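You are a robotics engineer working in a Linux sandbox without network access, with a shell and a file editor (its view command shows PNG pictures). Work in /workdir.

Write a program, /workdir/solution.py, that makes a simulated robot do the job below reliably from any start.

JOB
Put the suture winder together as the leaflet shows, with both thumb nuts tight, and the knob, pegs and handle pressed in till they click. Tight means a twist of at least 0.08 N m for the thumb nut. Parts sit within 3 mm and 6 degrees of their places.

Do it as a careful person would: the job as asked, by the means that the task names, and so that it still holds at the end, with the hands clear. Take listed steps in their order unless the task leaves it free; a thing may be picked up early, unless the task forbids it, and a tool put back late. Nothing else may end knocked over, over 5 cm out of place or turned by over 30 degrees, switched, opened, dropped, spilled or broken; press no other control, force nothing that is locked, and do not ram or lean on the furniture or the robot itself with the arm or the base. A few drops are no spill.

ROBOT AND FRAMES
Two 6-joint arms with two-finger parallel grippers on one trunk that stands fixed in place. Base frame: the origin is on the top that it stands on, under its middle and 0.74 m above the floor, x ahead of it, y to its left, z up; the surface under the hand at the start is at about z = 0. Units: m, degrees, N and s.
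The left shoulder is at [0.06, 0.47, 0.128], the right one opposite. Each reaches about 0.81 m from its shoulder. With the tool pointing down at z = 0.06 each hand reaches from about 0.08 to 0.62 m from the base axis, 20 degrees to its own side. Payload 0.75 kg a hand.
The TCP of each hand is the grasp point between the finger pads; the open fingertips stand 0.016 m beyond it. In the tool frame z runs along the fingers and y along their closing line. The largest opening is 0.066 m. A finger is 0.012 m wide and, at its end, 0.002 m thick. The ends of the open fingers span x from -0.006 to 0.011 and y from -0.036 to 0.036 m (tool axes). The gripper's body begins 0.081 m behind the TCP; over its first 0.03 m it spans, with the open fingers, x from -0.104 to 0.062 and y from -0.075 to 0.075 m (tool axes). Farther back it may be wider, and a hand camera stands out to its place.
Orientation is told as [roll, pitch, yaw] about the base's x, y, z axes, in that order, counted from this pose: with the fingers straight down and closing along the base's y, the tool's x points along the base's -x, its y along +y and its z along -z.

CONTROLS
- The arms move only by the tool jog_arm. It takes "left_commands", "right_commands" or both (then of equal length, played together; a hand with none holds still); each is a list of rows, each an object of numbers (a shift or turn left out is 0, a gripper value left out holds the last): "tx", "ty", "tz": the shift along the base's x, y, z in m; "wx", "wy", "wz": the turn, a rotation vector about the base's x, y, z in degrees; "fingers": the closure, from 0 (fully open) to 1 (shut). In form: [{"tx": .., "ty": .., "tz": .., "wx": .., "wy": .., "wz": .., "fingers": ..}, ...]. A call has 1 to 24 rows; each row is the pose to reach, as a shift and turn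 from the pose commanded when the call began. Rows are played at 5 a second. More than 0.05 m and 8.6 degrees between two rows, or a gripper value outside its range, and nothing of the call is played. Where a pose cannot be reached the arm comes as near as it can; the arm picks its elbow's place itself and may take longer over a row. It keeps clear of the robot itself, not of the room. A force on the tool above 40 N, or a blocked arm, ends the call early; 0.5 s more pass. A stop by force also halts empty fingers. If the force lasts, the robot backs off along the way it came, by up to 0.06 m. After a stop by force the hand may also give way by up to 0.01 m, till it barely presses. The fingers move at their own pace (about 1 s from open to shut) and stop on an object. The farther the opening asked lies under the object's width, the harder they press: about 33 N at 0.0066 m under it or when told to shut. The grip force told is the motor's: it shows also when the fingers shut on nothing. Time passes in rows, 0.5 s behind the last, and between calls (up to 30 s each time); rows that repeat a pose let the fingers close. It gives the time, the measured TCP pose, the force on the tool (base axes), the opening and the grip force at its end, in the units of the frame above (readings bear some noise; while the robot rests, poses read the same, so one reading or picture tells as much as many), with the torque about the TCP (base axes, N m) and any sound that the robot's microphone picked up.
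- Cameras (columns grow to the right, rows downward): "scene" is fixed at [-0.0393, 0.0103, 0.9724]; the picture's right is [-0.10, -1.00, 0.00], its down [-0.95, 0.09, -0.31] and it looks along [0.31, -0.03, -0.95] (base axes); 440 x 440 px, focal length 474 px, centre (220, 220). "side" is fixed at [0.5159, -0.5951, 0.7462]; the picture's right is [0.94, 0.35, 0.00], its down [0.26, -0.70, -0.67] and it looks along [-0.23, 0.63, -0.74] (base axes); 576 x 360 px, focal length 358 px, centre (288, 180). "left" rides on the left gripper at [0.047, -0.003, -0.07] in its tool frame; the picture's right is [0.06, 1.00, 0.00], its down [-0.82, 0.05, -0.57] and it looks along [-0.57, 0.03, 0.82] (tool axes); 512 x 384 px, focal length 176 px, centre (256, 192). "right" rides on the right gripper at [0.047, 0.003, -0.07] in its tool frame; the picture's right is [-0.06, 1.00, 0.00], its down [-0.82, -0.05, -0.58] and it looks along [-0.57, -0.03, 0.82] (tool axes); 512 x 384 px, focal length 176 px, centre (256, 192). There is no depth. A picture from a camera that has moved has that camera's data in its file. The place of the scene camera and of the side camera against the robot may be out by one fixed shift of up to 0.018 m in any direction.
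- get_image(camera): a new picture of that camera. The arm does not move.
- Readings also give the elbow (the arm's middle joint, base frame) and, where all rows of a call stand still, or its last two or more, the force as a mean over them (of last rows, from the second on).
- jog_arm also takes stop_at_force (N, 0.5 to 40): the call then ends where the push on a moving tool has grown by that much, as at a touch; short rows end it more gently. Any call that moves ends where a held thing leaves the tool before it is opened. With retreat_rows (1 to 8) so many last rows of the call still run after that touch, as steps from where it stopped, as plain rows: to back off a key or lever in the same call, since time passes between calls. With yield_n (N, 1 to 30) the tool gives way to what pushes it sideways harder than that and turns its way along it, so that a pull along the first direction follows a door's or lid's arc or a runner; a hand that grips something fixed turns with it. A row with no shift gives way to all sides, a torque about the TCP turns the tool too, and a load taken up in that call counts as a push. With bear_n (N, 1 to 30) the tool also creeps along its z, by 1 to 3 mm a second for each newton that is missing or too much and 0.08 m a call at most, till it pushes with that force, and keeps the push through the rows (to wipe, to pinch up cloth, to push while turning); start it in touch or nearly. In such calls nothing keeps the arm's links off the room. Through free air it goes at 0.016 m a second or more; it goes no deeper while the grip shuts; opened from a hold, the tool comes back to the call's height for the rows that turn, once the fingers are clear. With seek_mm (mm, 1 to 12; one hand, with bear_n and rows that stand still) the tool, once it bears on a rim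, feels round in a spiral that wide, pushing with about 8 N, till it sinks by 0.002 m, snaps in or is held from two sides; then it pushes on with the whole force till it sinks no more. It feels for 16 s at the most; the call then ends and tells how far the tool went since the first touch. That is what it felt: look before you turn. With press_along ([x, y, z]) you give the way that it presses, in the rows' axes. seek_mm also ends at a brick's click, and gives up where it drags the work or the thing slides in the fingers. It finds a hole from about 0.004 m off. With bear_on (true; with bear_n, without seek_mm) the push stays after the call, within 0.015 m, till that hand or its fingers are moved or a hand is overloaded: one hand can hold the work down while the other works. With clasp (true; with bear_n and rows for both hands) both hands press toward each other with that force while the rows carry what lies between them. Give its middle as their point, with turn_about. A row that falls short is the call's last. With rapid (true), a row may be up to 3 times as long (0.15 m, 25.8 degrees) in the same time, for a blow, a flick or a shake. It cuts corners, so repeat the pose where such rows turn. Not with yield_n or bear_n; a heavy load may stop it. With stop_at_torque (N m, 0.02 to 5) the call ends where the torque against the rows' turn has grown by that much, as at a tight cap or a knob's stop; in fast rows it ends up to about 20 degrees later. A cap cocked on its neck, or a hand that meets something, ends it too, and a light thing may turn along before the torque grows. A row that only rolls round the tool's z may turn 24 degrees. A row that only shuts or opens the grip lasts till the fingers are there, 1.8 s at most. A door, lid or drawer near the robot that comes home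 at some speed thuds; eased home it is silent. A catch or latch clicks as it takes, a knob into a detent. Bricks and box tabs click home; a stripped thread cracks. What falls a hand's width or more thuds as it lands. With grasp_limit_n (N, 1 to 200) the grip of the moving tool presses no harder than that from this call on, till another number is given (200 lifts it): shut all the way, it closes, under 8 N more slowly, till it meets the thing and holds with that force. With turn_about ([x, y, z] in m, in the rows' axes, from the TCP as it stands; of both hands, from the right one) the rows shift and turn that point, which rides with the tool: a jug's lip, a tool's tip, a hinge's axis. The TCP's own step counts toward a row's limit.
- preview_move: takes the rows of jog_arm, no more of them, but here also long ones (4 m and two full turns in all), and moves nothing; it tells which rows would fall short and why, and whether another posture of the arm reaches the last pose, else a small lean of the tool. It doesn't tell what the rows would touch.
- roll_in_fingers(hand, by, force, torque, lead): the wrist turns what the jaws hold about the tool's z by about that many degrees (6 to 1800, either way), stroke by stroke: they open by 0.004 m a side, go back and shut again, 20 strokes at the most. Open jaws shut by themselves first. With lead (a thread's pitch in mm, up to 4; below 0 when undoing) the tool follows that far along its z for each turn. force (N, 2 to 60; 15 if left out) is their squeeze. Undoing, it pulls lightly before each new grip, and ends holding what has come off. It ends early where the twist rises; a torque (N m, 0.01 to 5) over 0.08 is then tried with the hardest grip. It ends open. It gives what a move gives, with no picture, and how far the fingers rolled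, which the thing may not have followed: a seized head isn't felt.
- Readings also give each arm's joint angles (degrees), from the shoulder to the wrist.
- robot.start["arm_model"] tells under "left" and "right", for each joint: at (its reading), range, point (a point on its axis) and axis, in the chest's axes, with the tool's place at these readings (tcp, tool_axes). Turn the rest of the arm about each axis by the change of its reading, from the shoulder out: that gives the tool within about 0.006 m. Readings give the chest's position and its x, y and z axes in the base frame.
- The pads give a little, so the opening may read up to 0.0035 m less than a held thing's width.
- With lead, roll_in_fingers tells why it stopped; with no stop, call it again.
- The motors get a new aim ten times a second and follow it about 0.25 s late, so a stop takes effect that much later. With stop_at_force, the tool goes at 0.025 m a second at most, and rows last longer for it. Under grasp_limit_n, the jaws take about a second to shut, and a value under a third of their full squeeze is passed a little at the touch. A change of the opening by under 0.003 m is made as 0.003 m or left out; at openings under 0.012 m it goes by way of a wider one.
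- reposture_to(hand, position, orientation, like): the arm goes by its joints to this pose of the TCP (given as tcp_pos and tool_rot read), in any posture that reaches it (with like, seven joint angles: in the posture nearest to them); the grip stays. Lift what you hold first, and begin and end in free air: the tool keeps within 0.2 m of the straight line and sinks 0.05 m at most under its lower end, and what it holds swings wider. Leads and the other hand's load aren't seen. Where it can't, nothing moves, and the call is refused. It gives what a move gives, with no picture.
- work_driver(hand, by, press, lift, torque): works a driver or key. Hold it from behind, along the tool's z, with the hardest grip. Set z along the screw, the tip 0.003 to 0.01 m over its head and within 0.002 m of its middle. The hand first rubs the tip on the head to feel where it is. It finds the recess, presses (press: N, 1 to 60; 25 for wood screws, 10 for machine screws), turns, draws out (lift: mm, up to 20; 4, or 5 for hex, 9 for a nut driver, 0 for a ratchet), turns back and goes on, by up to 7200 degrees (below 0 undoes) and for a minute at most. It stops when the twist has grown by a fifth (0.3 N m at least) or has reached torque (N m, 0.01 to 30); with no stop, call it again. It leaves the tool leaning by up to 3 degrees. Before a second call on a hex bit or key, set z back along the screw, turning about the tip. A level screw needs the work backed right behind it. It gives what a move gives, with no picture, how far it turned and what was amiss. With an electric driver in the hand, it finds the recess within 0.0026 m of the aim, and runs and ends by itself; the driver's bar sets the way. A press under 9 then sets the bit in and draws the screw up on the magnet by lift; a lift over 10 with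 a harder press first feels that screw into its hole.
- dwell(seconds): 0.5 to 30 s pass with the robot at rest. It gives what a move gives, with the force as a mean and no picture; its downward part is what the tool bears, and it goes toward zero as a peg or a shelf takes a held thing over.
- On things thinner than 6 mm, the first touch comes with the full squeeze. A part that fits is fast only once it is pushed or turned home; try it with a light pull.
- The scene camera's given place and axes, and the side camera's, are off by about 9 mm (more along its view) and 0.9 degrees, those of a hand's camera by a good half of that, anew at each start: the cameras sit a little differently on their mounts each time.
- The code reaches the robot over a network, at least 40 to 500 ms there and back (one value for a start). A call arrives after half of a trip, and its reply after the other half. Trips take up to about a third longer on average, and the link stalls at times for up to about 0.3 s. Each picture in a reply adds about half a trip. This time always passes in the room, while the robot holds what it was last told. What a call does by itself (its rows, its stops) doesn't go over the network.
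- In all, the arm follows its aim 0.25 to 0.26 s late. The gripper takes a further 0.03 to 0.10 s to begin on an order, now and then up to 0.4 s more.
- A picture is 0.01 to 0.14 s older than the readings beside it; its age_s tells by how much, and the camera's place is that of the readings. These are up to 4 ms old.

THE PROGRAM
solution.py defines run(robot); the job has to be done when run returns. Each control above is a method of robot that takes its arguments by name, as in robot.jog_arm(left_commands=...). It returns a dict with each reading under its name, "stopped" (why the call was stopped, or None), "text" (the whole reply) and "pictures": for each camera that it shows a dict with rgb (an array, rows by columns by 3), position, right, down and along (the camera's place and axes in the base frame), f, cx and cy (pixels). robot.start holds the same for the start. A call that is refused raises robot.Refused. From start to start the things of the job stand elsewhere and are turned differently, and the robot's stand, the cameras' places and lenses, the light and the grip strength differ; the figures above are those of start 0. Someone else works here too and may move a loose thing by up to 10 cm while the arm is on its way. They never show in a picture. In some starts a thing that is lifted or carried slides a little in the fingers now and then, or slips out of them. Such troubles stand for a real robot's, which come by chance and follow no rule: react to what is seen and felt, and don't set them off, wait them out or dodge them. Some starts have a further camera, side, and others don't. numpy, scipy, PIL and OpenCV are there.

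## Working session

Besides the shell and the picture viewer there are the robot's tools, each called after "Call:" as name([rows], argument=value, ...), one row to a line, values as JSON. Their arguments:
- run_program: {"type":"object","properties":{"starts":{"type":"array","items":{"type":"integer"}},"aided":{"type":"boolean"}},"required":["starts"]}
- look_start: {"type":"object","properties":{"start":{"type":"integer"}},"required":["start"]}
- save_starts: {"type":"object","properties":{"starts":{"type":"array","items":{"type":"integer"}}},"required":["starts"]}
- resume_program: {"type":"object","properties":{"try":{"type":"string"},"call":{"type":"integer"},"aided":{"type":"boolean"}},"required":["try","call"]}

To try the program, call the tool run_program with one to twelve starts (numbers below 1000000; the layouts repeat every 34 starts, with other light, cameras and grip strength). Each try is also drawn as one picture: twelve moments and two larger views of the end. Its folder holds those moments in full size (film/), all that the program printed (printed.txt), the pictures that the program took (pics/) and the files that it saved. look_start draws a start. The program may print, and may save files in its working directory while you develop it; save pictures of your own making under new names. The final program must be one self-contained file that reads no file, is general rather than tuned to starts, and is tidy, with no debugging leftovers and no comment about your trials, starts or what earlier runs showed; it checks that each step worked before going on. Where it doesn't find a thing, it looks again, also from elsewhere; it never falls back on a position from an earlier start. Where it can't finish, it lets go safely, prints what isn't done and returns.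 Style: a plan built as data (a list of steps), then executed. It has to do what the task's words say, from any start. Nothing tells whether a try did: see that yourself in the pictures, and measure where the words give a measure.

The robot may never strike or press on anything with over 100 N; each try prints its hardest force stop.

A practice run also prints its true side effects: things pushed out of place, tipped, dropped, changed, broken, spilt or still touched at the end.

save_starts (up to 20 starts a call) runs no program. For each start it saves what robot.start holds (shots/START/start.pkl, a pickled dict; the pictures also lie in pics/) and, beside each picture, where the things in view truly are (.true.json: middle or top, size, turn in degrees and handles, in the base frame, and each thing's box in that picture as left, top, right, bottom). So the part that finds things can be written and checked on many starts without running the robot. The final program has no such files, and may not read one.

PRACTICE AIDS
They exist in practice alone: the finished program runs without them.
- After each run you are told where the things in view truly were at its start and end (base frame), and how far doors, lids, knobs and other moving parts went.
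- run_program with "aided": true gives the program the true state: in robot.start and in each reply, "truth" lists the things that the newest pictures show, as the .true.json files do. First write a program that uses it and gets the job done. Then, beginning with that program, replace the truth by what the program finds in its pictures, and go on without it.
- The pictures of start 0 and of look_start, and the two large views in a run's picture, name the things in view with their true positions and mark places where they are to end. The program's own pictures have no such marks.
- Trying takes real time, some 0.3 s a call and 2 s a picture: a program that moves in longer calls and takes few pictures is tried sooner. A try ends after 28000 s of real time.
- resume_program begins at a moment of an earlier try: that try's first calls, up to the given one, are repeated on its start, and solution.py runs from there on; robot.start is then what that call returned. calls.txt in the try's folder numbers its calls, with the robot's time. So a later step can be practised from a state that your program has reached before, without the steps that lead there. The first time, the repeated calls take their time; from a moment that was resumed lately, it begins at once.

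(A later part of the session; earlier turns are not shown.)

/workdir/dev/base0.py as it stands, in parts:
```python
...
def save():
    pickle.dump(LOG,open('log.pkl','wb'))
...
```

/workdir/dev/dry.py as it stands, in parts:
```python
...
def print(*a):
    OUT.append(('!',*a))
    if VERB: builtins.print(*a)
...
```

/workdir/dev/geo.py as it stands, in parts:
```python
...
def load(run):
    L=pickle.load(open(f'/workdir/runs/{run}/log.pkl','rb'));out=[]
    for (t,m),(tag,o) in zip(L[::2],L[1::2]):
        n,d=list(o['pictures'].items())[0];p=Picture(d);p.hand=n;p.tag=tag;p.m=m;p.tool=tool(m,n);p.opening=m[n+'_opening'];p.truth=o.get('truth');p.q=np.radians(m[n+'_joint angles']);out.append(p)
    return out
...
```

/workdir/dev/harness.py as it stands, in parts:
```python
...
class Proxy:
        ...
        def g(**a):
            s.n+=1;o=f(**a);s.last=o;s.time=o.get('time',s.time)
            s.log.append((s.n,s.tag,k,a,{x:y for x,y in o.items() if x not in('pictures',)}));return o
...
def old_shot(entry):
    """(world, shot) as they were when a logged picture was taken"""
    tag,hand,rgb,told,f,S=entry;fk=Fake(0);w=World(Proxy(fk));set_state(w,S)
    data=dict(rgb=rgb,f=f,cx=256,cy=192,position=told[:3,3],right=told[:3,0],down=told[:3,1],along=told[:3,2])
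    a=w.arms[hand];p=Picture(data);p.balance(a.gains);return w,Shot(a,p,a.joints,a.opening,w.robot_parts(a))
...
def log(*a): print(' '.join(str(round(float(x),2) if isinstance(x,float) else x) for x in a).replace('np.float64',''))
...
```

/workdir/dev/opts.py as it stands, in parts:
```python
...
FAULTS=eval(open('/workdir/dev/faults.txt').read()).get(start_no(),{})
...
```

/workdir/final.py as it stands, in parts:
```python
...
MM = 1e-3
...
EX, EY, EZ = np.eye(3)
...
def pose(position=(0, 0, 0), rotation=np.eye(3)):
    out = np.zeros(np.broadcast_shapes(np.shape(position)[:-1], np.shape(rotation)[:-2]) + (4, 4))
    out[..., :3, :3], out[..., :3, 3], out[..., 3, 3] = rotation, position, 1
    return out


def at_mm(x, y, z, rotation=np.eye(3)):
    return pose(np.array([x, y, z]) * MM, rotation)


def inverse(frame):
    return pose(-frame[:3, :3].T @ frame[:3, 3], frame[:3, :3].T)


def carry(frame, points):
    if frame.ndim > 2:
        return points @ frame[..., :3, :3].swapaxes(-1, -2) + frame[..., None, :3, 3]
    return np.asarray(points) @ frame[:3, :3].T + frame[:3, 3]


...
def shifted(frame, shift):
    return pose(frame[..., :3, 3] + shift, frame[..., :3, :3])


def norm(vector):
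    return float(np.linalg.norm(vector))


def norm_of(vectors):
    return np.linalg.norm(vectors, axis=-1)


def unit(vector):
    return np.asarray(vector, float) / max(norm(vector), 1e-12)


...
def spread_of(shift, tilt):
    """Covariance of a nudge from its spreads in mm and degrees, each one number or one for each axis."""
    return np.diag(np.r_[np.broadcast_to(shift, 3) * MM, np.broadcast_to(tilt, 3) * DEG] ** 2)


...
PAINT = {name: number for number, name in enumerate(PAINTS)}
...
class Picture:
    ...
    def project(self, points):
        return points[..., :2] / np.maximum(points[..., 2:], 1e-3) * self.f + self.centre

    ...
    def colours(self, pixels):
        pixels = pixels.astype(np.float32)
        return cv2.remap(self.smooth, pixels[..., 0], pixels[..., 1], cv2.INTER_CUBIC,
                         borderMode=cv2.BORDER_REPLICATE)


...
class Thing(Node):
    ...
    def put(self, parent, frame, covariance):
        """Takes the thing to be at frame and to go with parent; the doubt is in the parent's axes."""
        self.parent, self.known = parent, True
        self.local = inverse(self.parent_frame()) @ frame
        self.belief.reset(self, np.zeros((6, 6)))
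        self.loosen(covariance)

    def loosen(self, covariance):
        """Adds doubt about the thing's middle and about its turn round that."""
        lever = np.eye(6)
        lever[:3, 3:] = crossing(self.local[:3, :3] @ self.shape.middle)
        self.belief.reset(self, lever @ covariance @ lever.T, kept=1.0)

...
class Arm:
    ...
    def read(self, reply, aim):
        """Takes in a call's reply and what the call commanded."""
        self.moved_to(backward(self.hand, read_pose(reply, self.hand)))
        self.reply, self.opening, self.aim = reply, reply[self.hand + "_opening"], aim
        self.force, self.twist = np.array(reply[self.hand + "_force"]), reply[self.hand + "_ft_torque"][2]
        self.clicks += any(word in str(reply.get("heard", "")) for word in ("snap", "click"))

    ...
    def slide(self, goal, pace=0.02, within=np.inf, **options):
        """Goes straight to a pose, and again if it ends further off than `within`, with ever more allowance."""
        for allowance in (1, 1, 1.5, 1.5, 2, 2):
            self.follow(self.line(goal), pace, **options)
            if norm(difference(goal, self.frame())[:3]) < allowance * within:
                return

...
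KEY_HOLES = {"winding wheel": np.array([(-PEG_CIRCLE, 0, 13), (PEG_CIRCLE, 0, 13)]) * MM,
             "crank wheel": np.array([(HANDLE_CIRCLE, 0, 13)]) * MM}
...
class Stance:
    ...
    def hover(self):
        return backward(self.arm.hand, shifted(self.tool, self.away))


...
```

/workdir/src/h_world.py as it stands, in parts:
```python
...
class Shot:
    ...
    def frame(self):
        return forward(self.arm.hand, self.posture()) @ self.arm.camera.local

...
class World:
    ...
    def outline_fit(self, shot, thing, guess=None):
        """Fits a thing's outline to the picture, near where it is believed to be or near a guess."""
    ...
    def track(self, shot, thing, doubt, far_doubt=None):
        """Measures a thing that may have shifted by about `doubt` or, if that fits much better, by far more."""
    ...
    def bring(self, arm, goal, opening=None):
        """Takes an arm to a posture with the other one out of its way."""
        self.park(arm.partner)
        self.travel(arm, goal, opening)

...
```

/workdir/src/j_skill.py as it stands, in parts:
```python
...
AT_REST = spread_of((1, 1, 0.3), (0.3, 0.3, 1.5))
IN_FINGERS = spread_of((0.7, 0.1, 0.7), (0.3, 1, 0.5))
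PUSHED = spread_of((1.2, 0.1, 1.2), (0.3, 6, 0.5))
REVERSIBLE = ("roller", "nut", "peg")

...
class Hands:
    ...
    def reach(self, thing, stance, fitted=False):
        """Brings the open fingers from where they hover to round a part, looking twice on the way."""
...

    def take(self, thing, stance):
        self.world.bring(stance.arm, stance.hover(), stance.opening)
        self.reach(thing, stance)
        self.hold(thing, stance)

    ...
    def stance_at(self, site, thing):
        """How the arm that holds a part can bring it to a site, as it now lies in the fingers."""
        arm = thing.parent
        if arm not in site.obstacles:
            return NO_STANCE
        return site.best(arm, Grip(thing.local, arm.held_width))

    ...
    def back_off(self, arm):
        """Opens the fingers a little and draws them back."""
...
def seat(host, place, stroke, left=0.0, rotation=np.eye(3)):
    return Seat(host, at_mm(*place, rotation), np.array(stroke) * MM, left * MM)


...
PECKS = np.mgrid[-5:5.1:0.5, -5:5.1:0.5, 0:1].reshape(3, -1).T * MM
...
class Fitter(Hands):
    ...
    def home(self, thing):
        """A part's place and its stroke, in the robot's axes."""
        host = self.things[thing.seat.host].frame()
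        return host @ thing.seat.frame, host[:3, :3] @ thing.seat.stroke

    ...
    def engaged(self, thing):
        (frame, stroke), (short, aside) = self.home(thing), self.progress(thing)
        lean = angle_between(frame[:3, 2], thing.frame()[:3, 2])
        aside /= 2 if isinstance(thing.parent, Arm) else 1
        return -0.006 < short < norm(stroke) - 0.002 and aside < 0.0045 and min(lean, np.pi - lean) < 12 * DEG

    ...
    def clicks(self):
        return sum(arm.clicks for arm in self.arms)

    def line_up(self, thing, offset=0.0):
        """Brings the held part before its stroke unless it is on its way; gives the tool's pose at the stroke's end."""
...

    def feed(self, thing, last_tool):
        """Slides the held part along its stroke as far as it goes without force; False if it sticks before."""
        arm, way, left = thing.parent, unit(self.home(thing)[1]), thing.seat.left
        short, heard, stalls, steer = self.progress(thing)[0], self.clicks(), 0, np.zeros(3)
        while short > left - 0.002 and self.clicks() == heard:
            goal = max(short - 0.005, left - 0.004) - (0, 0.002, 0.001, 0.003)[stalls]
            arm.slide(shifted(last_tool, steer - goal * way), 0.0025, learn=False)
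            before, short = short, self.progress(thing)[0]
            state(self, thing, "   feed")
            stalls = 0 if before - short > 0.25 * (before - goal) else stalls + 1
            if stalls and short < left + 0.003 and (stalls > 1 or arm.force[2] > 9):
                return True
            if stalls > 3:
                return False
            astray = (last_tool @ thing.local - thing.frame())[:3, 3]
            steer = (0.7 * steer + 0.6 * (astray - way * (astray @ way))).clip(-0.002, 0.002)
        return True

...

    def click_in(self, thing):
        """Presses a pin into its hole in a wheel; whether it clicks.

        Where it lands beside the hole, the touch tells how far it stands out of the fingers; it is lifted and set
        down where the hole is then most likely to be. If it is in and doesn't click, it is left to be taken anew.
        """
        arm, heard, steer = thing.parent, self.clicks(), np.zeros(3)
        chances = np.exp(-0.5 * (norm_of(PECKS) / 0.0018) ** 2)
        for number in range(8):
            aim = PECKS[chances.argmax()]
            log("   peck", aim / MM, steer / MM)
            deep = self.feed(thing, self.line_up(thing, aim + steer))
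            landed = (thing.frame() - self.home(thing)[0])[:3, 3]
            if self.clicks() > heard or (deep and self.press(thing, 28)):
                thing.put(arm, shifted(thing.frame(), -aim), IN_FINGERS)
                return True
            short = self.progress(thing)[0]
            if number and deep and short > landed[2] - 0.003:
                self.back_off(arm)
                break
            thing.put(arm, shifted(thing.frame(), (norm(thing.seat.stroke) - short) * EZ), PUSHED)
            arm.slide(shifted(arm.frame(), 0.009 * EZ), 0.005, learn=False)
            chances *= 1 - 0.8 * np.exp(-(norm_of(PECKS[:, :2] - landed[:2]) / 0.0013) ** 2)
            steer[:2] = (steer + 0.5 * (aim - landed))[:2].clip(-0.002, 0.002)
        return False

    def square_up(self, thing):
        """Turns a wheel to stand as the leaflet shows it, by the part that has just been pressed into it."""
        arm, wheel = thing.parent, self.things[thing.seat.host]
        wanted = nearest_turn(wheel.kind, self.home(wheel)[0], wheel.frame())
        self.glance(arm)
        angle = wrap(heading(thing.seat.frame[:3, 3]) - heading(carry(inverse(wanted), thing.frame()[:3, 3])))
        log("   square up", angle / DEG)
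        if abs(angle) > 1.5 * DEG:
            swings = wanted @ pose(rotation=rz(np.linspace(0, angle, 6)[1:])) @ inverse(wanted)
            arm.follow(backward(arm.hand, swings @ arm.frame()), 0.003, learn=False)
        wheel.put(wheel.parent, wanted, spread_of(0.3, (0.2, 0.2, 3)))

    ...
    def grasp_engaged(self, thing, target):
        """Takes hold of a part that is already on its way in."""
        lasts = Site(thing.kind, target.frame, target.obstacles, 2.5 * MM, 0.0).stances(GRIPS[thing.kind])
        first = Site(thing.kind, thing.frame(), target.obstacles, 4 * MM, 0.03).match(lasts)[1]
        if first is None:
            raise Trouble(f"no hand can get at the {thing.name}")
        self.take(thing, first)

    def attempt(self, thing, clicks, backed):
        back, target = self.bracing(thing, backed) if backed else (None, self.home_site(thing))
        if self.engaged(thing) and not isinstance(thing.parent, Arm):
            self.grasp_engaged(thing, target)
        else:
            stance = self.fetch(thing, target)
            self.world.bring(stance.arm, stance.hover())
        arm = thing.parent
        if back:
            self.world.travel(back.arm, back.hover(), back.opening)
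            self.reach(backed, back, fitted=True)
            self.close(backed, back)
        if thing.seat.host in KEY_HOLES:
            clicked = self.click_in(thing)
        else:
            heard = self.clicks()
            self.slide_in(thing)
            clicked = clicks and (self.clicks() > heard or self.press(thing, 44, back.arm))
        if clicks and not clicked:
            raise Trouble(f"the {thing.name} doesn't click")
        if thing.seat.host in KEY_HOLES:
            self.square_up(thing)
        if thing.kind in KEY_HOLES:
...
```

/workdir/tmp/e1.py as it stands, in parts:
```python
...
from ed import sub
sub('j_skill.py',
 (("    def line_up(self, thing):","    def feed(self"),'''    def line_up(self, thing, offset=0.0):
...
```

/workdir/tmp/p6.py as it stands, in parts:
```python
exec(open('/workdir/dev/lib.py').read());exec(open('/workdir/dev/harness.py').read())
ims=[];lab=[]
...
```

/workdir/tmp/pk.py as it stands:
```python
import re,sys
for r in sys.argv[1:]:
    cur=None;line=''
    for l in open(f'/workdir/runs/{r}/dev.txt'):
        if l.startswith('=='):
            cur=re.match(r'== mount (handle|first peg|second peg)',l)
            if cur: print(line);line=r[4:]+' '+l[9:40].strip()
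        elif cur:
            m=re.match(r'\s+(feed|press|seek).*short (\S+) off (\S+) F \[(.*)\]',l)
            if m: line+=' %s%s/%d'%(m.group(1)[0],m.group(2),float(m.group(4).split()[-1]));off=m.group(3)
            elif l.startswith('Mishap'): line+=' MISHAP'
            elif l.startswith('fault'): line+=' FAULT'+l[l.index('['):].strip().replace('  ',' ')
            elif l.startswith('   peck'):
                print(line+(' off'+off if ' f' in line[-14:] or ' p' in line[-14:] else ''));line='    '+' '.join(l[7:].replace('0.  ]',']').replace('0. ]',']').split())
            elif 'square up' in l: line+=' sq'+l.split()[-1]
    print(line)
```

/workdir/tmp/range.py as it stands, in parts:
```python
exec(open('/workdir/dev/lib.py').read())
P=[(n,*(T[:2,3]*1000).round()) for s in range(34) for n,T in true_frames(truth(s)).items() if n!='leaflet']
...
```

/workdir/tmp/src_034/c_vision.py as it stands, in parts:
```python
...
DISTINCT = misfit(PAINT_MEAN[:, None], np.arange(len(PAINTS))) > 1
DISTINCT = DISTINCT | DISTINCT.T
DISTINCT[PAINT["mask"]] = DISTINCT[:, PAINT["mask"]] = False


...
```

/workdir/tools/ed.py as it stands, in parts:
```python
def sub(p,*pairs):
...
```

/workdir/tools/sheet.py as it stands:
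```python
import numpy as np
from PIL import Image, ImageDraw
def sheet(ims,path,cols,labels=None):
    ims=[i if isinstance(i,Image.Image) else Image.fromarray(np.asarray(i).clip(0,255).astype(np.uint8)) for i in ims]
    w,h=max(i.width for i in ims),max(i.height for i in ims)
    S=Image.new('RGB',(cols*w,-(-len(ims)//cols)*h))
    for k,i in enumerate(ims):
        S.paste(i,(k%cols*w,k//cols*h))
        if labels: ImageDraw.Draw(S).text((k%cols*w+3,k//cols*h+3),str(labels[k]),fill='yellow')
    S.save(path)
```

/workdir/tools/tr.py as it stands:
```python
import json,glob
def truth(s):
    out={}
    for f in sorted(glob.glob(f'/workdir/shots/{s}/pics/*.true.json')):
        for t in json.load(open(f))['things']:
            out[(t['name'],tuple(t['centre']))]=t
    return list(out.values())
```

```bash
cd /workdir && python3 tmp/pk.py 038_start3 038_start42 | cut -c1-150
```

```text
start3 handle call 114 shot 36 t 203 r
    [0. 0. 0.] [0. 0. 0.] FAULT[ 1.74 -1.79 0. ] 4 f5.9/6 f5.8/8 f5.7/12 f5.7/12 f5.7/12 off1.6
    [ 0. -0.5 ] [-0.3 -0.74 ] f9.8/8 f9.8/10 f9.7/14 f9.7/12 f9.7/13 off1.7
    [-0.5 -0.5 ] [-1.11 -0.89 ] f9.7/9 f9.6/10 f9.5/11 f9.5/11 f9.7/13 off0.7
    [-0.5 -1. ] [-1.2 -1.44 ] f9.8/6 f9.8/9 f9.7/11 f9.6/11 f9.5/14 off1.6
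    [ 0.5 -1.5 ] [-0.89 -1.3 ] f9.7/6 f9.5/9 f9.4/12 f9.4/11 f9.4/13 off1.8
    [-2. 0.5 ] [-0.93 -1.18 ] f10.0/6 f9.9/9 f9.8/11 f9.5/11 f9.6/14 off2.2
    [-1. 2. 0.] [-0.84 -1.25 ] f10.0/7 f9.9/10 f9.8/11 f9.8/11 f9.8/11 off2.4
    [ 0. -0.5 ] [-0.7 -1.28 ] f9.6/6 f9.5/7 f9.4/13 f9.4/13 f9.3/12 MISHAP
    [0. 0. 0.] [0. 0. 0.] f9.1/7 f7.6/6 f4.6/4 f1.8/3 f0.5/3 p0.2/7 p-0.5/10 p-0.7/14 p-1.5/17 sq1.0
start3 first peg call 257 shot 69 t 43
    [0. 0. 0.] [0. 0. 0.] FAULT[-0.03 3.  0. ] 0 f9.5/13 f9.4/9 f9.5/14 f9.4/13 f9.4/17 off1.0
    [-0.5 -0.5 ] [-0.4 -0.3 ] f8.3/3 f6.8/3 f3.2/11 f0.2/8 p-0.8/7 sq2.17
start3 second peg call 302 shot 81 t 4
    [0. 0. 0.] [0. 0. 0.] FAULT[ 1.68 -1.85 0. ] -3 f12.9/6 f12.4/11 f12.2/15 f12.2/15 f12.1/18 off1.5
    [-0.5 -0.5 ] [-0.57 -0.49 ] f9.1/7 f9.0/12 f8.9/15 f8.8/15 f8.8/17 off1.2
    [ 0. -1. 0.] [-0.46 -1.19 ] f9.7/8 f9.4/14 f8.7/16 f8.7/17 f8.6/17 off0.8
    [ 0. -1. 0.] [-0.48 -2. ] f10.4/11 f10.0/16 f10.0/15 f9.9/16 off0.7
    [-1.5 -1. ] [-0.71 -2. ] f8.7/6 f8.6/14 f8.3/15 f8.1/16 f8.1/17 off1.4
    [ 2. -1. 0.] [-0.91 -2. ] f9.9/7 f9.6/13 f9.5/15 f9.5/14 f9.5/15 off3.0
    [ 0.5 -2. ] [-1.3 -1.81 ] f9.3/13 f9.2/15 f9.1/16 f9.0/13 f9.0/17 off1.0
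    [-2.5 0.5 ] [-1.11 -2. ] f10.4/11 f10.4/11 f10.3/16 f10.3/14 f10.2/14 MISHAP
    [0. 0. 0.] [0. 0. 0.] f9.4/13 f9.3/14 f9.3/16 f9.3/13 f9.2/14 off3.0
    [0. 0. 0.] [-1.31 -0.67 ] f10.6/11 f10.5/14 f10.4/16 f10.4/14 f10.3/16 off1.0
    [ 0. -1. 0.] [-1.43 -1.05 ] f10.1/7 f9.8/13 f9.0/14 f8.9/14 f8.9/12 off1.3
    [-1. -0.5 ] [-1.79 -0.93 ] f10.2/10 f10.1/13 f9.6/13 f9.4/13 f8.9/15 off1.1
    [-1.5 1. ] [-1.8 -0.79 ] f9.4/12 f9.0/11 f8.2/12 f7.5/12 f6.5/13 p6.1/11 p5.8/10 p5.4/11 p4.8/13 p4.3/12 p3.5/13 p-4.7/13 off2.2
    [-2. 0.5 ] [-2. -1.33 ] f10.4/9 f10.2/13 f10.0/18 f10.1/15 f10.1/17 off3.4
    [1.5 0. ] [-1.28 -1.25 ] f10.2/13 f10.0/16 f10.0/17 f10.0/15 f10.0/18 off1.3
    [-1.5 0.5 ] [-0.78 -0.6 ] f10.1/8 f9.9/15 f9.8/18 f9.9/16 f9.9/18 MISHAP MISHAP MISHAP MISHAP MISHAP MISHAP

start42 handle call 117 shot 38 t 225 r
    [0. 0. 0.] [0. 0. 0.] FAULT[-1.91 1.61 0. ] 0 f9.6/6 f9.6/10 f9.6/12 f9.6/11 f9.6/14 off0.8
    [-1. -0.5 ] [-0.35 -0.2 ] f10.3/7 f10.3/9 f9.9/12 f10.0/11 f9.9/14 off0.8
    [ 0. -1.5 ] [-0.54 -0.72 ] f9.7/6 f9.8/9 f9.7/12 f9.7/12 f9.8/13 off1.3
    [ 1.5 -1. ] [-0.32 -0.85 ] f7.7/4 f2.6/3 f0.6/7 f0.3/5 p0.1/8 p-0.1/10 p-0.2/14 p-0.8/16 sq3.77
start42 first peg call 206 shot 59 t 40
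    [0. 0. 0.] [0. 0. 0.] FAULT[ 2.35 -0.85 0. ] 0 f9.8/12 f9.7/15 f9.5/17 f9.4/16 f9.2/17 off2.0
    [ 0. -0.5 ] [-0.43 -0.89 ] f10.0/12 f9.9/13 f9.9/14 f9.7/16 f9.0/16 off1.0
    [ 0.5 -1. ] [-0.06 -1.48 ] f10.1/10 f10.0/-1 f9.9/5 f9.9/9 f9.9/9 off1.6
    [-1. -1. 0.] [-0.23 -1.34 ] f10.1/3 f9.9/15 f9.9/15 f9.9/14 f9.3/17 off1.3
    [1.5 0. ] [-0.35 -1.34 ] f10.1/7 f10.0/12 f9.9/16 f9.9/14 f9.8/16 off1.9
    [-2. 0. 0.] [-0.55 -1.63 ] f10.5/10 f10.5/13 f10.5/13 f9.5/16 off3.0
    [0.5 0. ] [-0.06 -1.82 ] f9.5/10 f9.3/15 f9.3/13 f9.3/15 off1.0
    [-1. 2. 0.] [-0.31 -1.96 ] f10.6/5 f9.3/13 f9.1/15 f8.9/14 f8.9/12 f8.8/15 MISHAP
    [0. 0. 0.] [0. 0. 0.] f9.4/13 f9.4/16 f9.4/18 f9.4/14 f9.3/18 off0.8
    [-0.5 -1. ] [-0.26 -0.33 ] f10.4/8 f10.2/17 f10.1/14 f10.1/12 f10.2/11 off0.7
    [-1.5 0.5 ] [-0.44 -0.52 ] f10.5/-1 f9.6/1 f9.6/16 f9.6/12 f9.6/9 off0.9
    [ 1.5 -1. ] [-0.75 -0.35 ] f10.4/11 f9.9/15 f9.9/15 f9.8/15 f9.8/18 off2.1
    [-0.5 2. ] [-0.93 -0.4 ] f9.9/9 f9.7/15 f9.6/16 f9.6/12 f9.6/17 off2.5
    [-0.5 -2. ] [-0.85 -0.57 ] f10.8/12 f10.6/17 f10.6/16 f10.5/16 off2.2
    [-2. -1. 0.] [-1.07 -0.43 ] f9.9/10 f9.8/11 f9.7/15 f9.6/16 f9.6/16 off2.2
    [2. 1. 0.] [-1. -0.56 ] f9.9/15 f9.6/17 f9.6/16 f9.5/17 MISHAP
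    [0. 0. 0.] [0. 0. 0.] f11.1/14 f11.0/16 f10.9/17 f10.9/16 f11.0/14 off1.0
    [-1. 0. 0.] [-0.44 -0.1 ] f9.6/11 f9.6/14 f9.5/16 f9.5/15 f9.4/17 off0.8
    [-0.5 -1.5 ] [-0.72 -0.37 ] f10.3/14 f10.3/13 f10.3/13 f10.3/15 off2.3
    [-1. -1. 0.] [-1.02 0.07 ] f9.9/14 f9.7/15 f9.7/16 f9.6/13 f9.3/15 off0.9
    [0.5 2. ] [-1.04 -0.42 ] f10.3/8 f10.1/15 f10.2/13 f10.2/11 f10.1/17 off2.0
    [ 1.5 -1. ] [-0.93 -0.36 ] f10.4/9 f10.2/14 f10.1/18 f10.0/16 f10.0/18 off2.3
    [-1.5 -1.5 ] [-1.21 -0.33 ] f10.2/6 f10.1/15 f10.1/12 f10.1/18 off1.5
    [-2. 1.5 ] [-1.46 -0.44 ] f9.9/10 f9.7/15 f9.0/16 f8.9/16 f7.3/16 MISHAP
    [0. 0. 0.] [0. 0. 0.] f10.5/12 f10.1/16 f10.1/15 f9.9/17 off2.0
    [-0.5 0. ] [-0.98 -0.05 ] f10.6/8 f10.5/11 f10.3/12 f10.2/14 f9.9/18 off0.5
    [-1. -0.5 ] [-1.44 -0.06 ] f10.1/8 f9.1/14 f7.7/13 f5.3/13 f1.7/2 f1.3/0 p0.6/7 p-0.5/5 p-1.3/10 p-3.1/16 p-3.2/17 p-3.5/13 p-3.5/19 off5.1
    [-1. -0.5 ] [ 0.07 -1.49 ] f12.6/9 f11.9/11 f11.6/15 f11.6/16 off0.4
    [-1.5 0.5 ] [-0.6 -1.61 ] f10.5/9 f9.1/14 f9.1/15 f9.0/15 f9.0/12 f9.0/10 off1.6
    [-1. -1.5 ] [-0.68 -1.71 ] f12.0/9 f11.6/13 f11.3/14 f11.1/17 off1.9
    [0. 2. 0.] [-1.11 -1.43 ] f8.7/6 f8.0/15 f8.0/16 f8.0/16 f8.0/15 off1.9
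    [-1.5 -1. ] [-1.14 -1.32 ] f11.9/13 f11.8/3 f12.0/8 f11.9/12 MISHAP MISHAP MISHAP MISHAP
start42 second peg call 605 shot 142 t
    [0. 0. 0.] [0. 0. 0.] FAULT[-1.85 -1.68 0. ] 4 f6.2/6 f5.5/11 p5.4/12 p5.2/10 p5.2/18 p5.2/16 p4.8/19 p4.3/18 p3.4/21 off1.1
    [-1. 0. 0.] [-0.43 -0.04 ] f9.9/12 f9.9/15 f9.4/18 f9.3/18 f8.8/19 off0.5
    [-1. -1. 0.] [-1.02 -0.23 ] f10.2/15 f10.1/16 f9.9/18 f9.7/17 f9.7/19 off0.9
    [-1.5 1. ] [-1.3 -0.27 ] f9.9/14 f9.8/14 f9.0/18 f9.0/17 f9.0/17 off1.6
    [0. 2. 0.] [-1.27 -0.09 ] f8.7/4 f7.0/7 f6.5/8 f3.8/7 f3.6/10 p3.4/10 p2.8/14 p1.6/9 p-1.3/10 sq-3.9
```

```bash
cd /workdir && cat > tmp/pegcache.py <<'E'
import pickle,glob
out=[]
for f in sorted(glob.glob('/workdir/runs/03[138]_*/log.pkl')):
    L=pickle.load(open(f,'rb'));S=L['shots'];run=f.split('/')[-2];prev=None;cur=None
    for i,s in enumerate(S):
        h=s[5]['arms'][s[1]]['held']
        if h and 'peg' in h:
            if prev!=(h,i-1): cur=[];out.append((run,h,cur))
            if len(cur)<(3 if not run.startswith('038') else 21): cur.append((i,s))
            prev=(h,i)
pickle.dump(out,open('/workdir/tmp/pegs.pkl','wb'));print(len(out))
E
python3 tmp/pegcache.py; cat > tmp/pegtest.py <<'E'
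exec(open('/workdir/dev/lib.py').read());exec(open('/workdir/dev/harness.py').read())
if len(sys.argv)>1: exec(sys.argv[1])
P=pickle.load(open('/workdir/tmp/pegs.pkl','rb'))
def one(g):
    run,h,cur=g;res=[];ref=None
    for i,s in cur[:3]:
        w,sh=old_shot(s);t=w.things[h]
        if ref is None: ref=t.local.copy()
        t.put(t.parent,t.parent.frame()@ref,spread_of((1.5,.1,1.5),(.3,4,.5)))
        f=w.outline_fit(sh,t);loc=sh.arm.camera.local@f.frame
        d=inverse(ref)@loc;side=np.sign((ref[:3,:3].T@[1,0,0])[0] or 1)
        ax=ref[:3,:3].T@np.cross(ref[:3,2],[0,1,0])
        res.append((f.share,f.points,d[:3,3]@ax/MM,d[2,3]/MM,d[:3,2]@ax/DEG))
    return run,h,np.degrees(np.arctan2(ref[0,2],-ref[2,2])),np.array(res)
from multiprocessing import Pool
R=Pool(4).map(one,[g for g in P if len(g[2])>=3])
sh=np.concatenate([r[3][:,0] for r in R]);print('share pct',np.percentile(sh,[10,25,50,75]).round(2),'ok',(sh>=.5).mean().round(2))
for sl in sorted({int(round(r[2]/15)*15) for r in R}):
    A=np.array([r[3] for r in R if int(round(r[2]/15)*15)==sl]);print(sl,len(A),'share',A[:,:,0].mean(0).round(2),'pts',A[:,:,1].mean().round(),'mean',A[:,:,2:].mean((0,1)).round(1),'sd',A[:,:,2:].std((0,1)).round(1),'within',(A[:,:,2:]-A[:,:,2:].mean(1,keepdims=True)).std((0,1)).round(1))
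E
nproc; python3 tmp/pegtest.py; python3 tmp/pegtest.py 'DISTINCT[PAINT["steel"],PAINT["finger"]]=DISTINCT[PAINT["finger"],PAINT["steel"]]=False'
```

```text
58
2
share pct [0.19 0.26 0.37 0.46] ok 0.19
-30 1 share [0.38 0.35 0.38] pts 70.0 mean [-0.7 -0.1  0.9] sd [0.6 0.2 0.7] within [0.6 0.2 0.7]
-15 3 share [0.61 0.58 0.57] pts 83.0 mean [-0.4 -0.3  0.6] sd [0.6 0.1 0.8] within [0.4 0.1 0.6]
0 51 share [0.36 0.35 0.35] pts 91.0 mean [-0.3  0.1  0.2] sd [0.5 0.3 0.9] within [0.4 0.1 0.5]
15 3 share [0.54 0.36 0.38] pts 84.0 mean [-0.3 -0.5  0.4] sd [0.5 0.3 0.7] within [0.4 0.1 0.5]
share pct [0.4  0.48 0.61 0.73] ok 0.73
-30 1 share [0.45 0.37 0.43] pts 58.0 mean [-0.8 -0.2  1. ] sd [0.6 0.2 0.7] within [0.6 0.2 0.7]
-15 3 share [0.78 0.78 0.75] pts 59.0 mean [-0.4 -0.3  0.6] sd [0.6 0.1 0.8] within [0.4 0.1 0.6]
0 51 share [0.58 0.59 0.6 ] pts 41.0 mean [-0.4  0.   0.3] sd [0.5 0.3 0.9] within [0.4 0.1 0.5]
15 3 share [0.69 0.79 0.73] pts 18.0 mean [-0.1 -0.   0.3] sd [0.3 0.1 0.3] within [0.  0.  0.2]
```

```bash
cd /workdir && cat > tmp/pegtest2.py <<'E'
exec(open('/workdir/dev/lib.py').read());exec(open('/workdir/dev/harness.py').read())
def log(*a): pass
if len(sys.argv)>1: exec(sys.argv[1])
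P=pickle.load(open('/workdir/tmp/pegs.pkl','rb'))
TOUCHED=spread_of((.5,.1,.6),(.3,4,.5))
CASES={'none':(0,0,IN_FINGERS),'pivot+5':(5,0,TOUCHED),'pivot-5':(-5,0,TOUCHED),'piv9':(9,0,TOUCHED),'slide+4':(0,4,IN_FINGERS),'slide-4':(0,-4,IN_FINGERS),'natpiv6':(6,0,IN_FINGERS)}
def one(g):
    run,h,cur=g;out={};ref=old_shot(cur[0][1])[0].things[h].local.copy()
    for name,(piv,sl,cov) in CASES.items():
        c=pose(carry(ref,[0,0,.028]));loc=c@pose(rotation=ry(piv*DEG))@inverse(c)@ref@at_mm(0,0,sl);C=cov;oks=0
        for i,s in cur[1:3]:
            w,sh=old_shot(s);t=w.things[h];t.put(t.parent,t.parent.frame()@loc,0*cov);w.belief.covariance[t.slot,t.slot]=0
            if C is cov: t.loosen(cov)
            else: w.belief.covariance[t.slot,t.slot]=C
            oks+=w.track(sh,t,IN_FINGERS);loc=t.local.copy();C=w.belief.covariance[t.slot,t.slot].copy()
        d=inverse(ref)@loc;ax=ref[:3,:3].T@np.cross(ref[:3,2],[0,1,0]);out[name]=(oks,d[:3,3]@ax/MM,d[2,3]/MM,d[:3,2]@ax/DEG)
    return out
from multiprocessing import Pool
R=Pool(2).map(one,[g for g in P if len(g[2])>=3][::2])
for n in CASES:
    A=np.array([r[n] for r in R]);print(n.ljust(8),'ok',A[:,0].mean().round(1),'tip',np.percentile(abs(A[:,1]),[50,80,95]).round(1),'z',np.percentile(abs(A[:,2]),[50,80,95]).round(1),'tilt',np.percentile(abs(A[:,3]),[50,80,95]).round(1))
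E
time python3 tmp/pegtest2.py; python3 tmp/pegtest2.py 'DISTINCT[PAINT["steel"],PAINT["finger"]]=DISTINCT[PAINT["finger"],PAINT["steel"]]=False'
```

```text
none     ok 0.3 tip [0.  0.1 0.3] z [0.  0.1 0.1] tilt [0.  0.1 0.3]
pivot+5  ok 0.3 tip [2.4 2.4 2.4] z [0.1 0.1 0.4] tilt [5. 5. 5.]
pivot-5  ok 0.3 tip [2.4 2.4 2.4] z [0.1 0.2 0.4] tilt [5. 5. 5.]
piv9     ok 0.1 tip [4.4 4.4 4.4] z [0.3 0.3 0.3] tilt [9. 9. 9.]
slide+4  ok 0.0 tip [0. 0. 0.] z [4. 4. 4.] tilt [0. 0. 0.]
slide-4  ok 0.2 tip [0.  0.  0.3] z [4. 4. 4.] tilt [0.  0.  0.4]
natpiv6  ok 0.1 tip [2.9 2.9 2.9] z [0.2 0.2 0.6] tilt [6. 6. 6.]
none     ok 1.5 tip [0.2 0.4 1. ] z [0.1 0.3 0.6] tilt [0.1 0.4 0.7]
pivot+5  ok 1.4 tip [0.6 2.4 2.4] z [0.4 0.6 1.3] tilt [1.1 5.  5. ]
pivot-5  ok 1.6 tip [1.2 2.4 3.3] z [0.3 0.5 1.1] tilt [2.4 5.  5.2]
piv9     ok 1.3 tip [3.1 4.4 4.4] z [0.8 1.3 1.6] tilt [4.5 9.  9. ]
slide+4  ok 1.4 tip [0.3 0.7 1. ] z [2.4 4.  4. ] tilt [1.5 2.1 2.6]
slide-4  ok 1.3 tip [0.7 1.3 2. ] z [3.2 4.  4.2] tilt [0.5 1.5 1.8]
natpiv6  ok 1.2 tip [2.9 3.  3.5] z [1.1 1.5 1.8] tilt [4.8 6.  6. ]
real	0m10.919s
user	0m19.043s
sys	0m0.420s
```

```bash
cd /workdir && cat > tmp/pegmont.py <<'E'
exec(open('/workdir/dev/lib.py').read());exec(open('/workdir/dev/harness.py').read())
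P=pickle.load(open('/workdir/tmp/pegs.pkl','rb'));ims=[]
G=[g for g in P if len(g[2])>=3][::3][:20]
for k in (0,2):
    row=[]
    for run,h,cur in G:
        w,sh=old_shot(cur[k][1]);t=w.things[h];V=inverse(sh.frame())@t.frame()
        a,b=sh.picture.project(carry(V,np.array([[0,0,0],[0,0,.062]])));u=unit(b-a);n=np.array([u[1],-u[0]])
        px=(a+b)/2+np.arange(-65,70,1/3)[:,None,None]*u+np.arange(-13,13,1/3)[None,:,None]*n
        im=sh.picture.colours(px).clip(0,255).astype(np.uint8).copy()
        for p in(a,b):
            r=int(((p-(a+b)/2)@u+65)*3);im[r,:6]=(255,0,0)
        row.append(im)
    ims.append(np.hstack(row))
from PIL import Image;Image.fromarray(np.vstack(ims)).save('/workdir/tmp/a.png')
E
python3 tmp/pegmont.py
```

```text
(no output)
```

View /workdir/tmp/a.png

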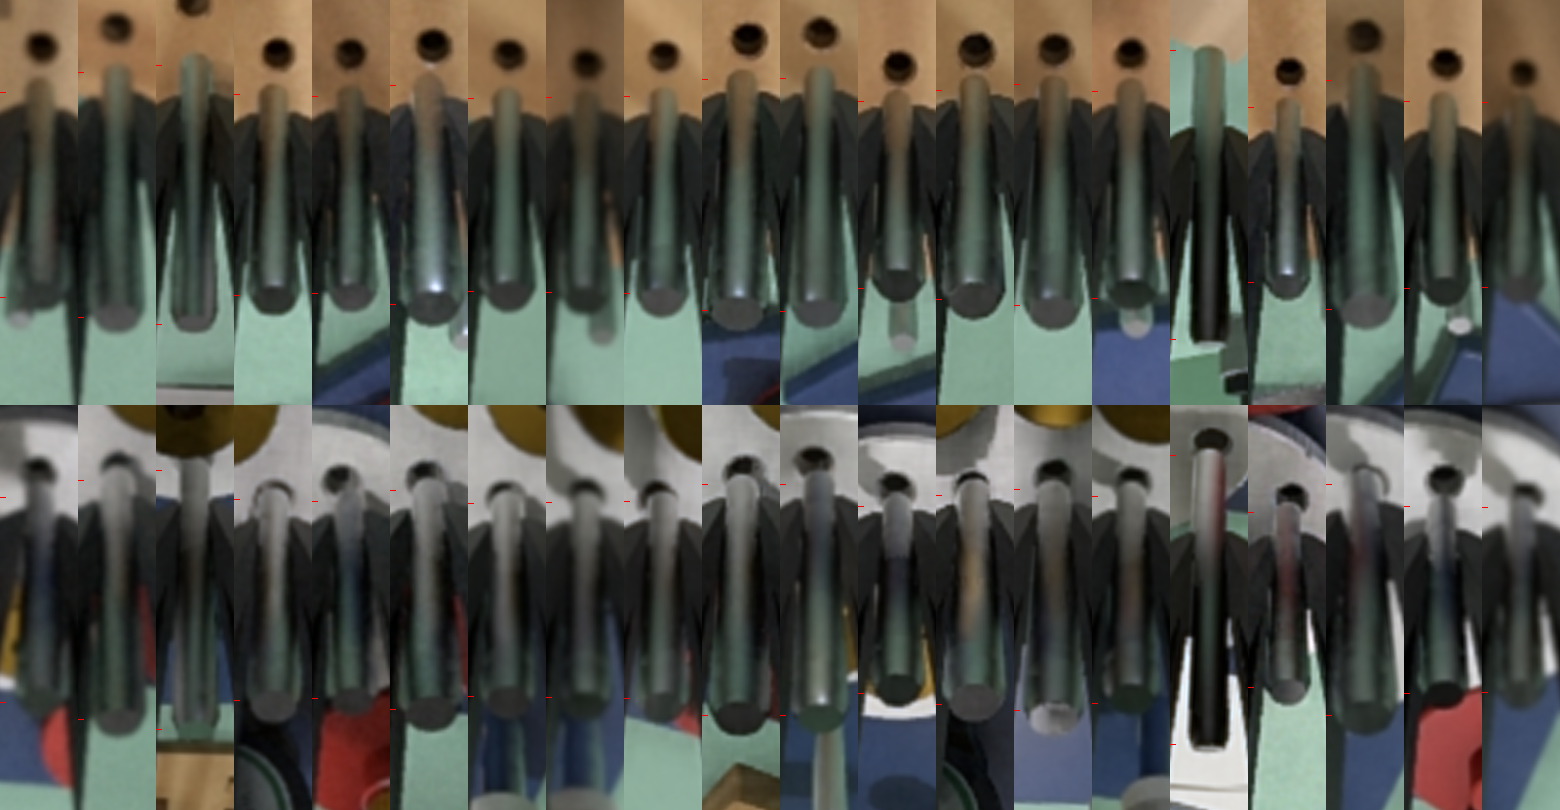

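```bash
cd /workdir && D='DISTINCT[PAINT["steel"],PAINT["finger"]]=DISTINCT[PAINT["finger"],PAINT["steel"]]=False'
python3 tmp/pegtest2.py "$D
Outline.sharpness=lambda s: np.ones(len(s.sides))"; echo; python3 tmp/pegtest2.py "$D
Outline.sharpness=lambda s: np.where(abs(s.points[:,2]-.031)>.03,1,.08)"; cat src/b_shape.py | sed -n 1,175p | grep -n "def \|class " 
```

```text
none     ok 1.7 tip [0.4 1.3 1.7] z [0.4 0.8 2.4] tilt [0.5 0.8 2. ]
pivot+5  ok 1.6 tip [1.1 2.4 2.5] z [0.7 1.2 3. ] tilt [1.9 4.1 5. ]
pivot-5  ok 1.8 tip [1.  4.1 8.7] z [0.5 1.2 1.5] tilt [0.9 5.1 8. ]
piv9     ok 1.6 tip [1.5 4.  4.4] z [1.1 1.4 3.8] tilt [2.6 7.4 9. ]
slide+4  ok 1.6 tip [0.4 0.8 1.6] z [1.8 3.5 4. ] tilt [1.4 1.8 2.7]
slide-4  ok 1.6 tip [1.  2.1 3.6] z [2.8 4.  4.9] tilt [1.4 2.  3.5]
natpiv6  ok 1.6 tip [1.4 3.2 3.7] z [1.4 2.1 4.2] tilt [3.1 6.  7.3]

none     ok 2.0 tip [0.6 1.2 2.4] z [0.3 0.6 2.7] tilt [0.5 1.  3.7]
pivot+5  ok 2.0 tip [0.4 1.4 3.4] z [0.6 1.1 3.5] tilt [0.7 2.  6. ]
pivot-5  ok 1.8 tip [0.8 1.8 5.2] z [0.3 0.9 1.3] tilt [0.7 3.8 7.1]
piv9     ok 1.9 tip [1.6 3.7 4.5] z [1.2 1.9 3.9] tilt [2.8 6.4 7.6]
slide+4  ok 1.8 tip [0.5 0.8 1.2] z [2.2 2.7 3.7] tilt [1.5 2.1 4. ]
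slide-4  ok 1.6 tip [0.9 1.8 2.7] z [2.6 4.  4.3] tilt [1.4 1.9 3.3]
natpiv6  ok 1.9 tip [1.3 2.5 4.1] z [1.3 2.4 3.6] tilt [2.5 4.8 7.7]
6:def hull(paint, points):
11:def box(paint, xs, ys, zs, rounding=0.0):
21:def lathe(paint, profile, at=(0, 0, 0), axis=EZ):
28:def disc(paint, radius, at, axis=EZ):
33:class Shape:
36:    def __init__(self, solids):
70:    def creases(mesh):
79:    def skin(self, spacing):
103:    def hit(self, origin, rays):
131:    def sample(self, eye, step):
149:    def points(self, edge, angle, share):
160:class Balls:
165:    def __init__(self, balls):
168:    def hit(self, origin, rays):
```

```bash
cd /workdir && awk '/Mishap with the second peg: the second peg doesn/{f=1} f' runs/038_start2/dev.txt | head -24 | cut -c1-170; python3 - <<'E'
import pickle
L=pickle.load(open('/workdir/runs/038_start2/log.pkl','rb'))
print([(i,s[1][0],s[5]['n'],int(bool(s[5]['arms'][s[1]]['held']))) for i,s in enumerate(L['shots']) if 'second peg' in s[0]][14:32])
E
```

```text
Mishap with the second peg: the second peg doesn't click.
   holes 18.0
find second peg 1 [(0.54,[283,-9,58]),(0.49,[286,-10,53]),(0.48,[283,-9,54])]
find block 3 [(2.13,[409,-263,10])]
find second peg 3 [(0.54,[-125,-61,4]),(0.54,[-125,-61,4]),(0.43,[282,-9,54])]
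find block 5 [(2.19,[409,-263,10])]
find second peg 5 [(0.72,[293,328,12]),(0.61,[274,-6,58]),(0.49,[281,-9,54])]
find leaflet 1 [(0.6,[-68,-220,132]),(0.44,[286,76,146]),(0.42,[154,208,141])]
find second peg 1 [(0.92,[382,315,4]),(0.82,[383,60,17]),(0.72,[385,59,17])]
find second peg 1 [(1.64,[379,311,3])]
   plan 2.96 left 
   shifted rest ((0.44), (0.79)) [-0.4   3.45  1.29 -0.23 -0.32 -0.08]
   reach 0.67 ['rest']
   reach 0.58 ['rest']
   closed 0.0 17.0
Mishap with the second peg: the fingers didn't shut squarely on the second peg.
   holes -12.0
find rest 1 [(1.79,[302,251,16])]
  twins [1.49, 1.35, 1.44, 1.42]
find second peg 1 [(0.3,[373,306,4]),(0.16,[702,348,4]),(0.16,[702,348,4])]
find block 3 [(1.33,[410,-265,10]),(1.11,[408,-253,9]),(1.06,[412,-254,9])]
find second peg 3 [(0.7,[364,-151,18]),(0.55,[279,-8,58]),(0.52,[280,-10,54])]
find second peg 1 [(0.94,[360,137,17]),(0.41,[328,-142,18]),(0.39,[347,138,17])]
find second peg 1 [(0.41,[365,134,17]),(0.39,[225,159,4]),(0.39,[225,159,4])]
[(80, 'r', 319, 1), (81, 'r', 321, 1), (82, 'r', 330, 1), (83, 'r', 332, 1), (84, 'r', 353, 0), (85, 'r', 356, 0), (86, 'r', 358, 0), (87, 'r', 361, 0), (88, 'r', 364, 0), (89, 'r', 367, 0), (90, 'r', 370, 0), (91, 'l', 374, 0), (92, 'l', 376, 0), (93, 'l', 378, 0), (94, 'l', 380, 0), (95, 'r', 392, 0), (96, 'r', 395, 0), (97, 'l', 398, 0)]
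```

```bash
cd /workdir && cat > tmp/e3.py <<'E'
import sys;sys.path.insert(0,'tools')
from ed import sub
sub('j_skill.py',
 ('''    def take(self, thing, stance):
        self.world.bring(stance.arm, stance.hover(), stance.opening)
        self.reach(thing, stance)
''','''    def take(self, thing, stance, fitted=False):
        self.world.bring(stance.arm, stance.hover(), stance.opening)
        self.reach(thing, stance, fitted)
'''),
 ("        self.take(thing, first)\n","        self.take(thing, first, fitted=True)\n"),
 ('''    def feed(self, thing, last_tool):
        """Slides the held part along its stroke as far as it goes without force; False if it sticks before."""
''','''    def feed(self, thing, last_tool, rim=np.inf):
        """Slides the held part along its stroke as far as it goes without force; False if it sticks before.

        While it is more than `rim` short of its place, it isn't urged on.
        """
'''),
 ('''            if stalls and short < left + 0.003 and (stalls > 1 or arm.force[2] > 9):
                return True
            if stalls > 3:
                return False
''','''            firm = stalls > 1 or (stalls and arm.force[2] > 9)
            if stalls > 3 or (firm and not left + 0.003 < short < rim):
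                return short < left + 0.003
'''),
 (("    def click_in(self, thing):","    def square_up(self"),'''    def click_in(self, thing, target):
        """Presses a pin into its hole in a wheel; whether it clicks.

        Where it lands beside the hole, the touch tells how far it stands out of the fingers; it is lifted and set
        down where the hole is then most likely to be. If it jams in the hole, it is let go and taken anew.
        """
        heard, steer, stroke = self.clicks(), np.zeros(3), norm(thing.seat.stroke)
        chances = np.exp(-0.5 * (norm_of(PECKS) / 0.002) ** 2)
        for _ in range(8):
            arm, aim = thing.parent, PECKS[chances.argmax()] * (not self.engaged(thing))
            log("   peck", aim / MM, steer / MM)
            deep = self.feed(thing, self.line_up(thing, aim + steer), stroke - 0.002)
            if self.clicks() > heard or (deep and self.press(thing, 28)):
                thing.put(arm, shifted(thing.frame(), -aim), IN_FINGERS)
                return True
            if deep:
                self.back_off(arm)
                thing.put(None, shifted(self.home(thing)[0], thing.seat.left * EZ), 0.2 * AT_REST)
                self.grasp_engaged(thing, target)
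                continue
            landed = (thing.frame() - self.home(thing)[0])[:3, 3]
            thing.put(arm, shifted(thing.frame(), (stroke - landed[2]) * EZ), TOUCHED)
            arm.slide(shifted(arm.frame(), 0.009 * EZ), 0.005, learn=False)
            chances *= 1 - 0.85 * np.exp(-(norm_of((PECKS - landed)[:, :2]) / 0.0015) ** 2)
            steer = (steer + 0.4 * (aim - landed) * [1, 1, 0]).clip(-0.0015, 0.0015)
        return False

'''),
 ("self.click_in(thing)\n","self.click_in(thing, target)\n"),
 ('''        arm = thing.parent
        if back:
            self.world.travel''','''        if back:
            self.world.travel'''),
 ('''        if thing.seat.host in KEY_HOLES:
            self.square_up(thing)
''','''        arm = thing.parent
        if thing.seat.host in KEY_HOLES:
            self.square_up(thing)
'''),
 ("REVERSIBLE =","TOUCHED = spread_of((0.5, 0.1, 0.5), (0.3, 3, 0.5))\nREVERSIBLE ="),
)
sub('c_vision.py',('''DISTINCT = DISTINCT | DISTINCT.T
''','''DISTINCT = DISTINCT | DISTINCT.T
DISTINCT[PAINT["steel"], PAINT["finger"]] = DISTINCT[PAINT["finger"], PAINT["steel"]] = False
'''))
E
python3 tmp/e3.py; python3 tools/build.py | tail -3
cat >> dev/opts.py <<'E'
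_press=Fitter.press
def press(self,thing,limit,backer=None):
    if thing.name in FAULTS.get('jam',[]):
        FAULTS['jam'].remove(thing.name);log('fault jam [] ');return False
    return _press(self,thing,limit,backer)
Fitter.press=press
E
python3 - <<'E'
only=('winding wheel','crank wheel','handle','first peg','second peg')
F={1:[(0,0),(3.5,0),(0,0)],2:[(3,0),(0,-4),(3,0)],3:[(2.5,2),(3,0),(2.5,-3)],7:[(0,0),(3.5,2),(0,0)],8:[(3,0),(3.5,0),(0,2)],42:[(2.5,0),(2.5,0),(2.5,2)]}
D={s:{'only':only,**dict(zip(only[2:],v))} for s,v in F.items()}
D[1]['jam']=['handle','second peg'];D[7]['jam']=['handle','second peg'];D[8]['jam']=['second peg']
open('/workdir/dev/faults.txt','w').write(repr(D))
E
```

```text
unused def tighten
unused const _
undefined set() lines 2626
```

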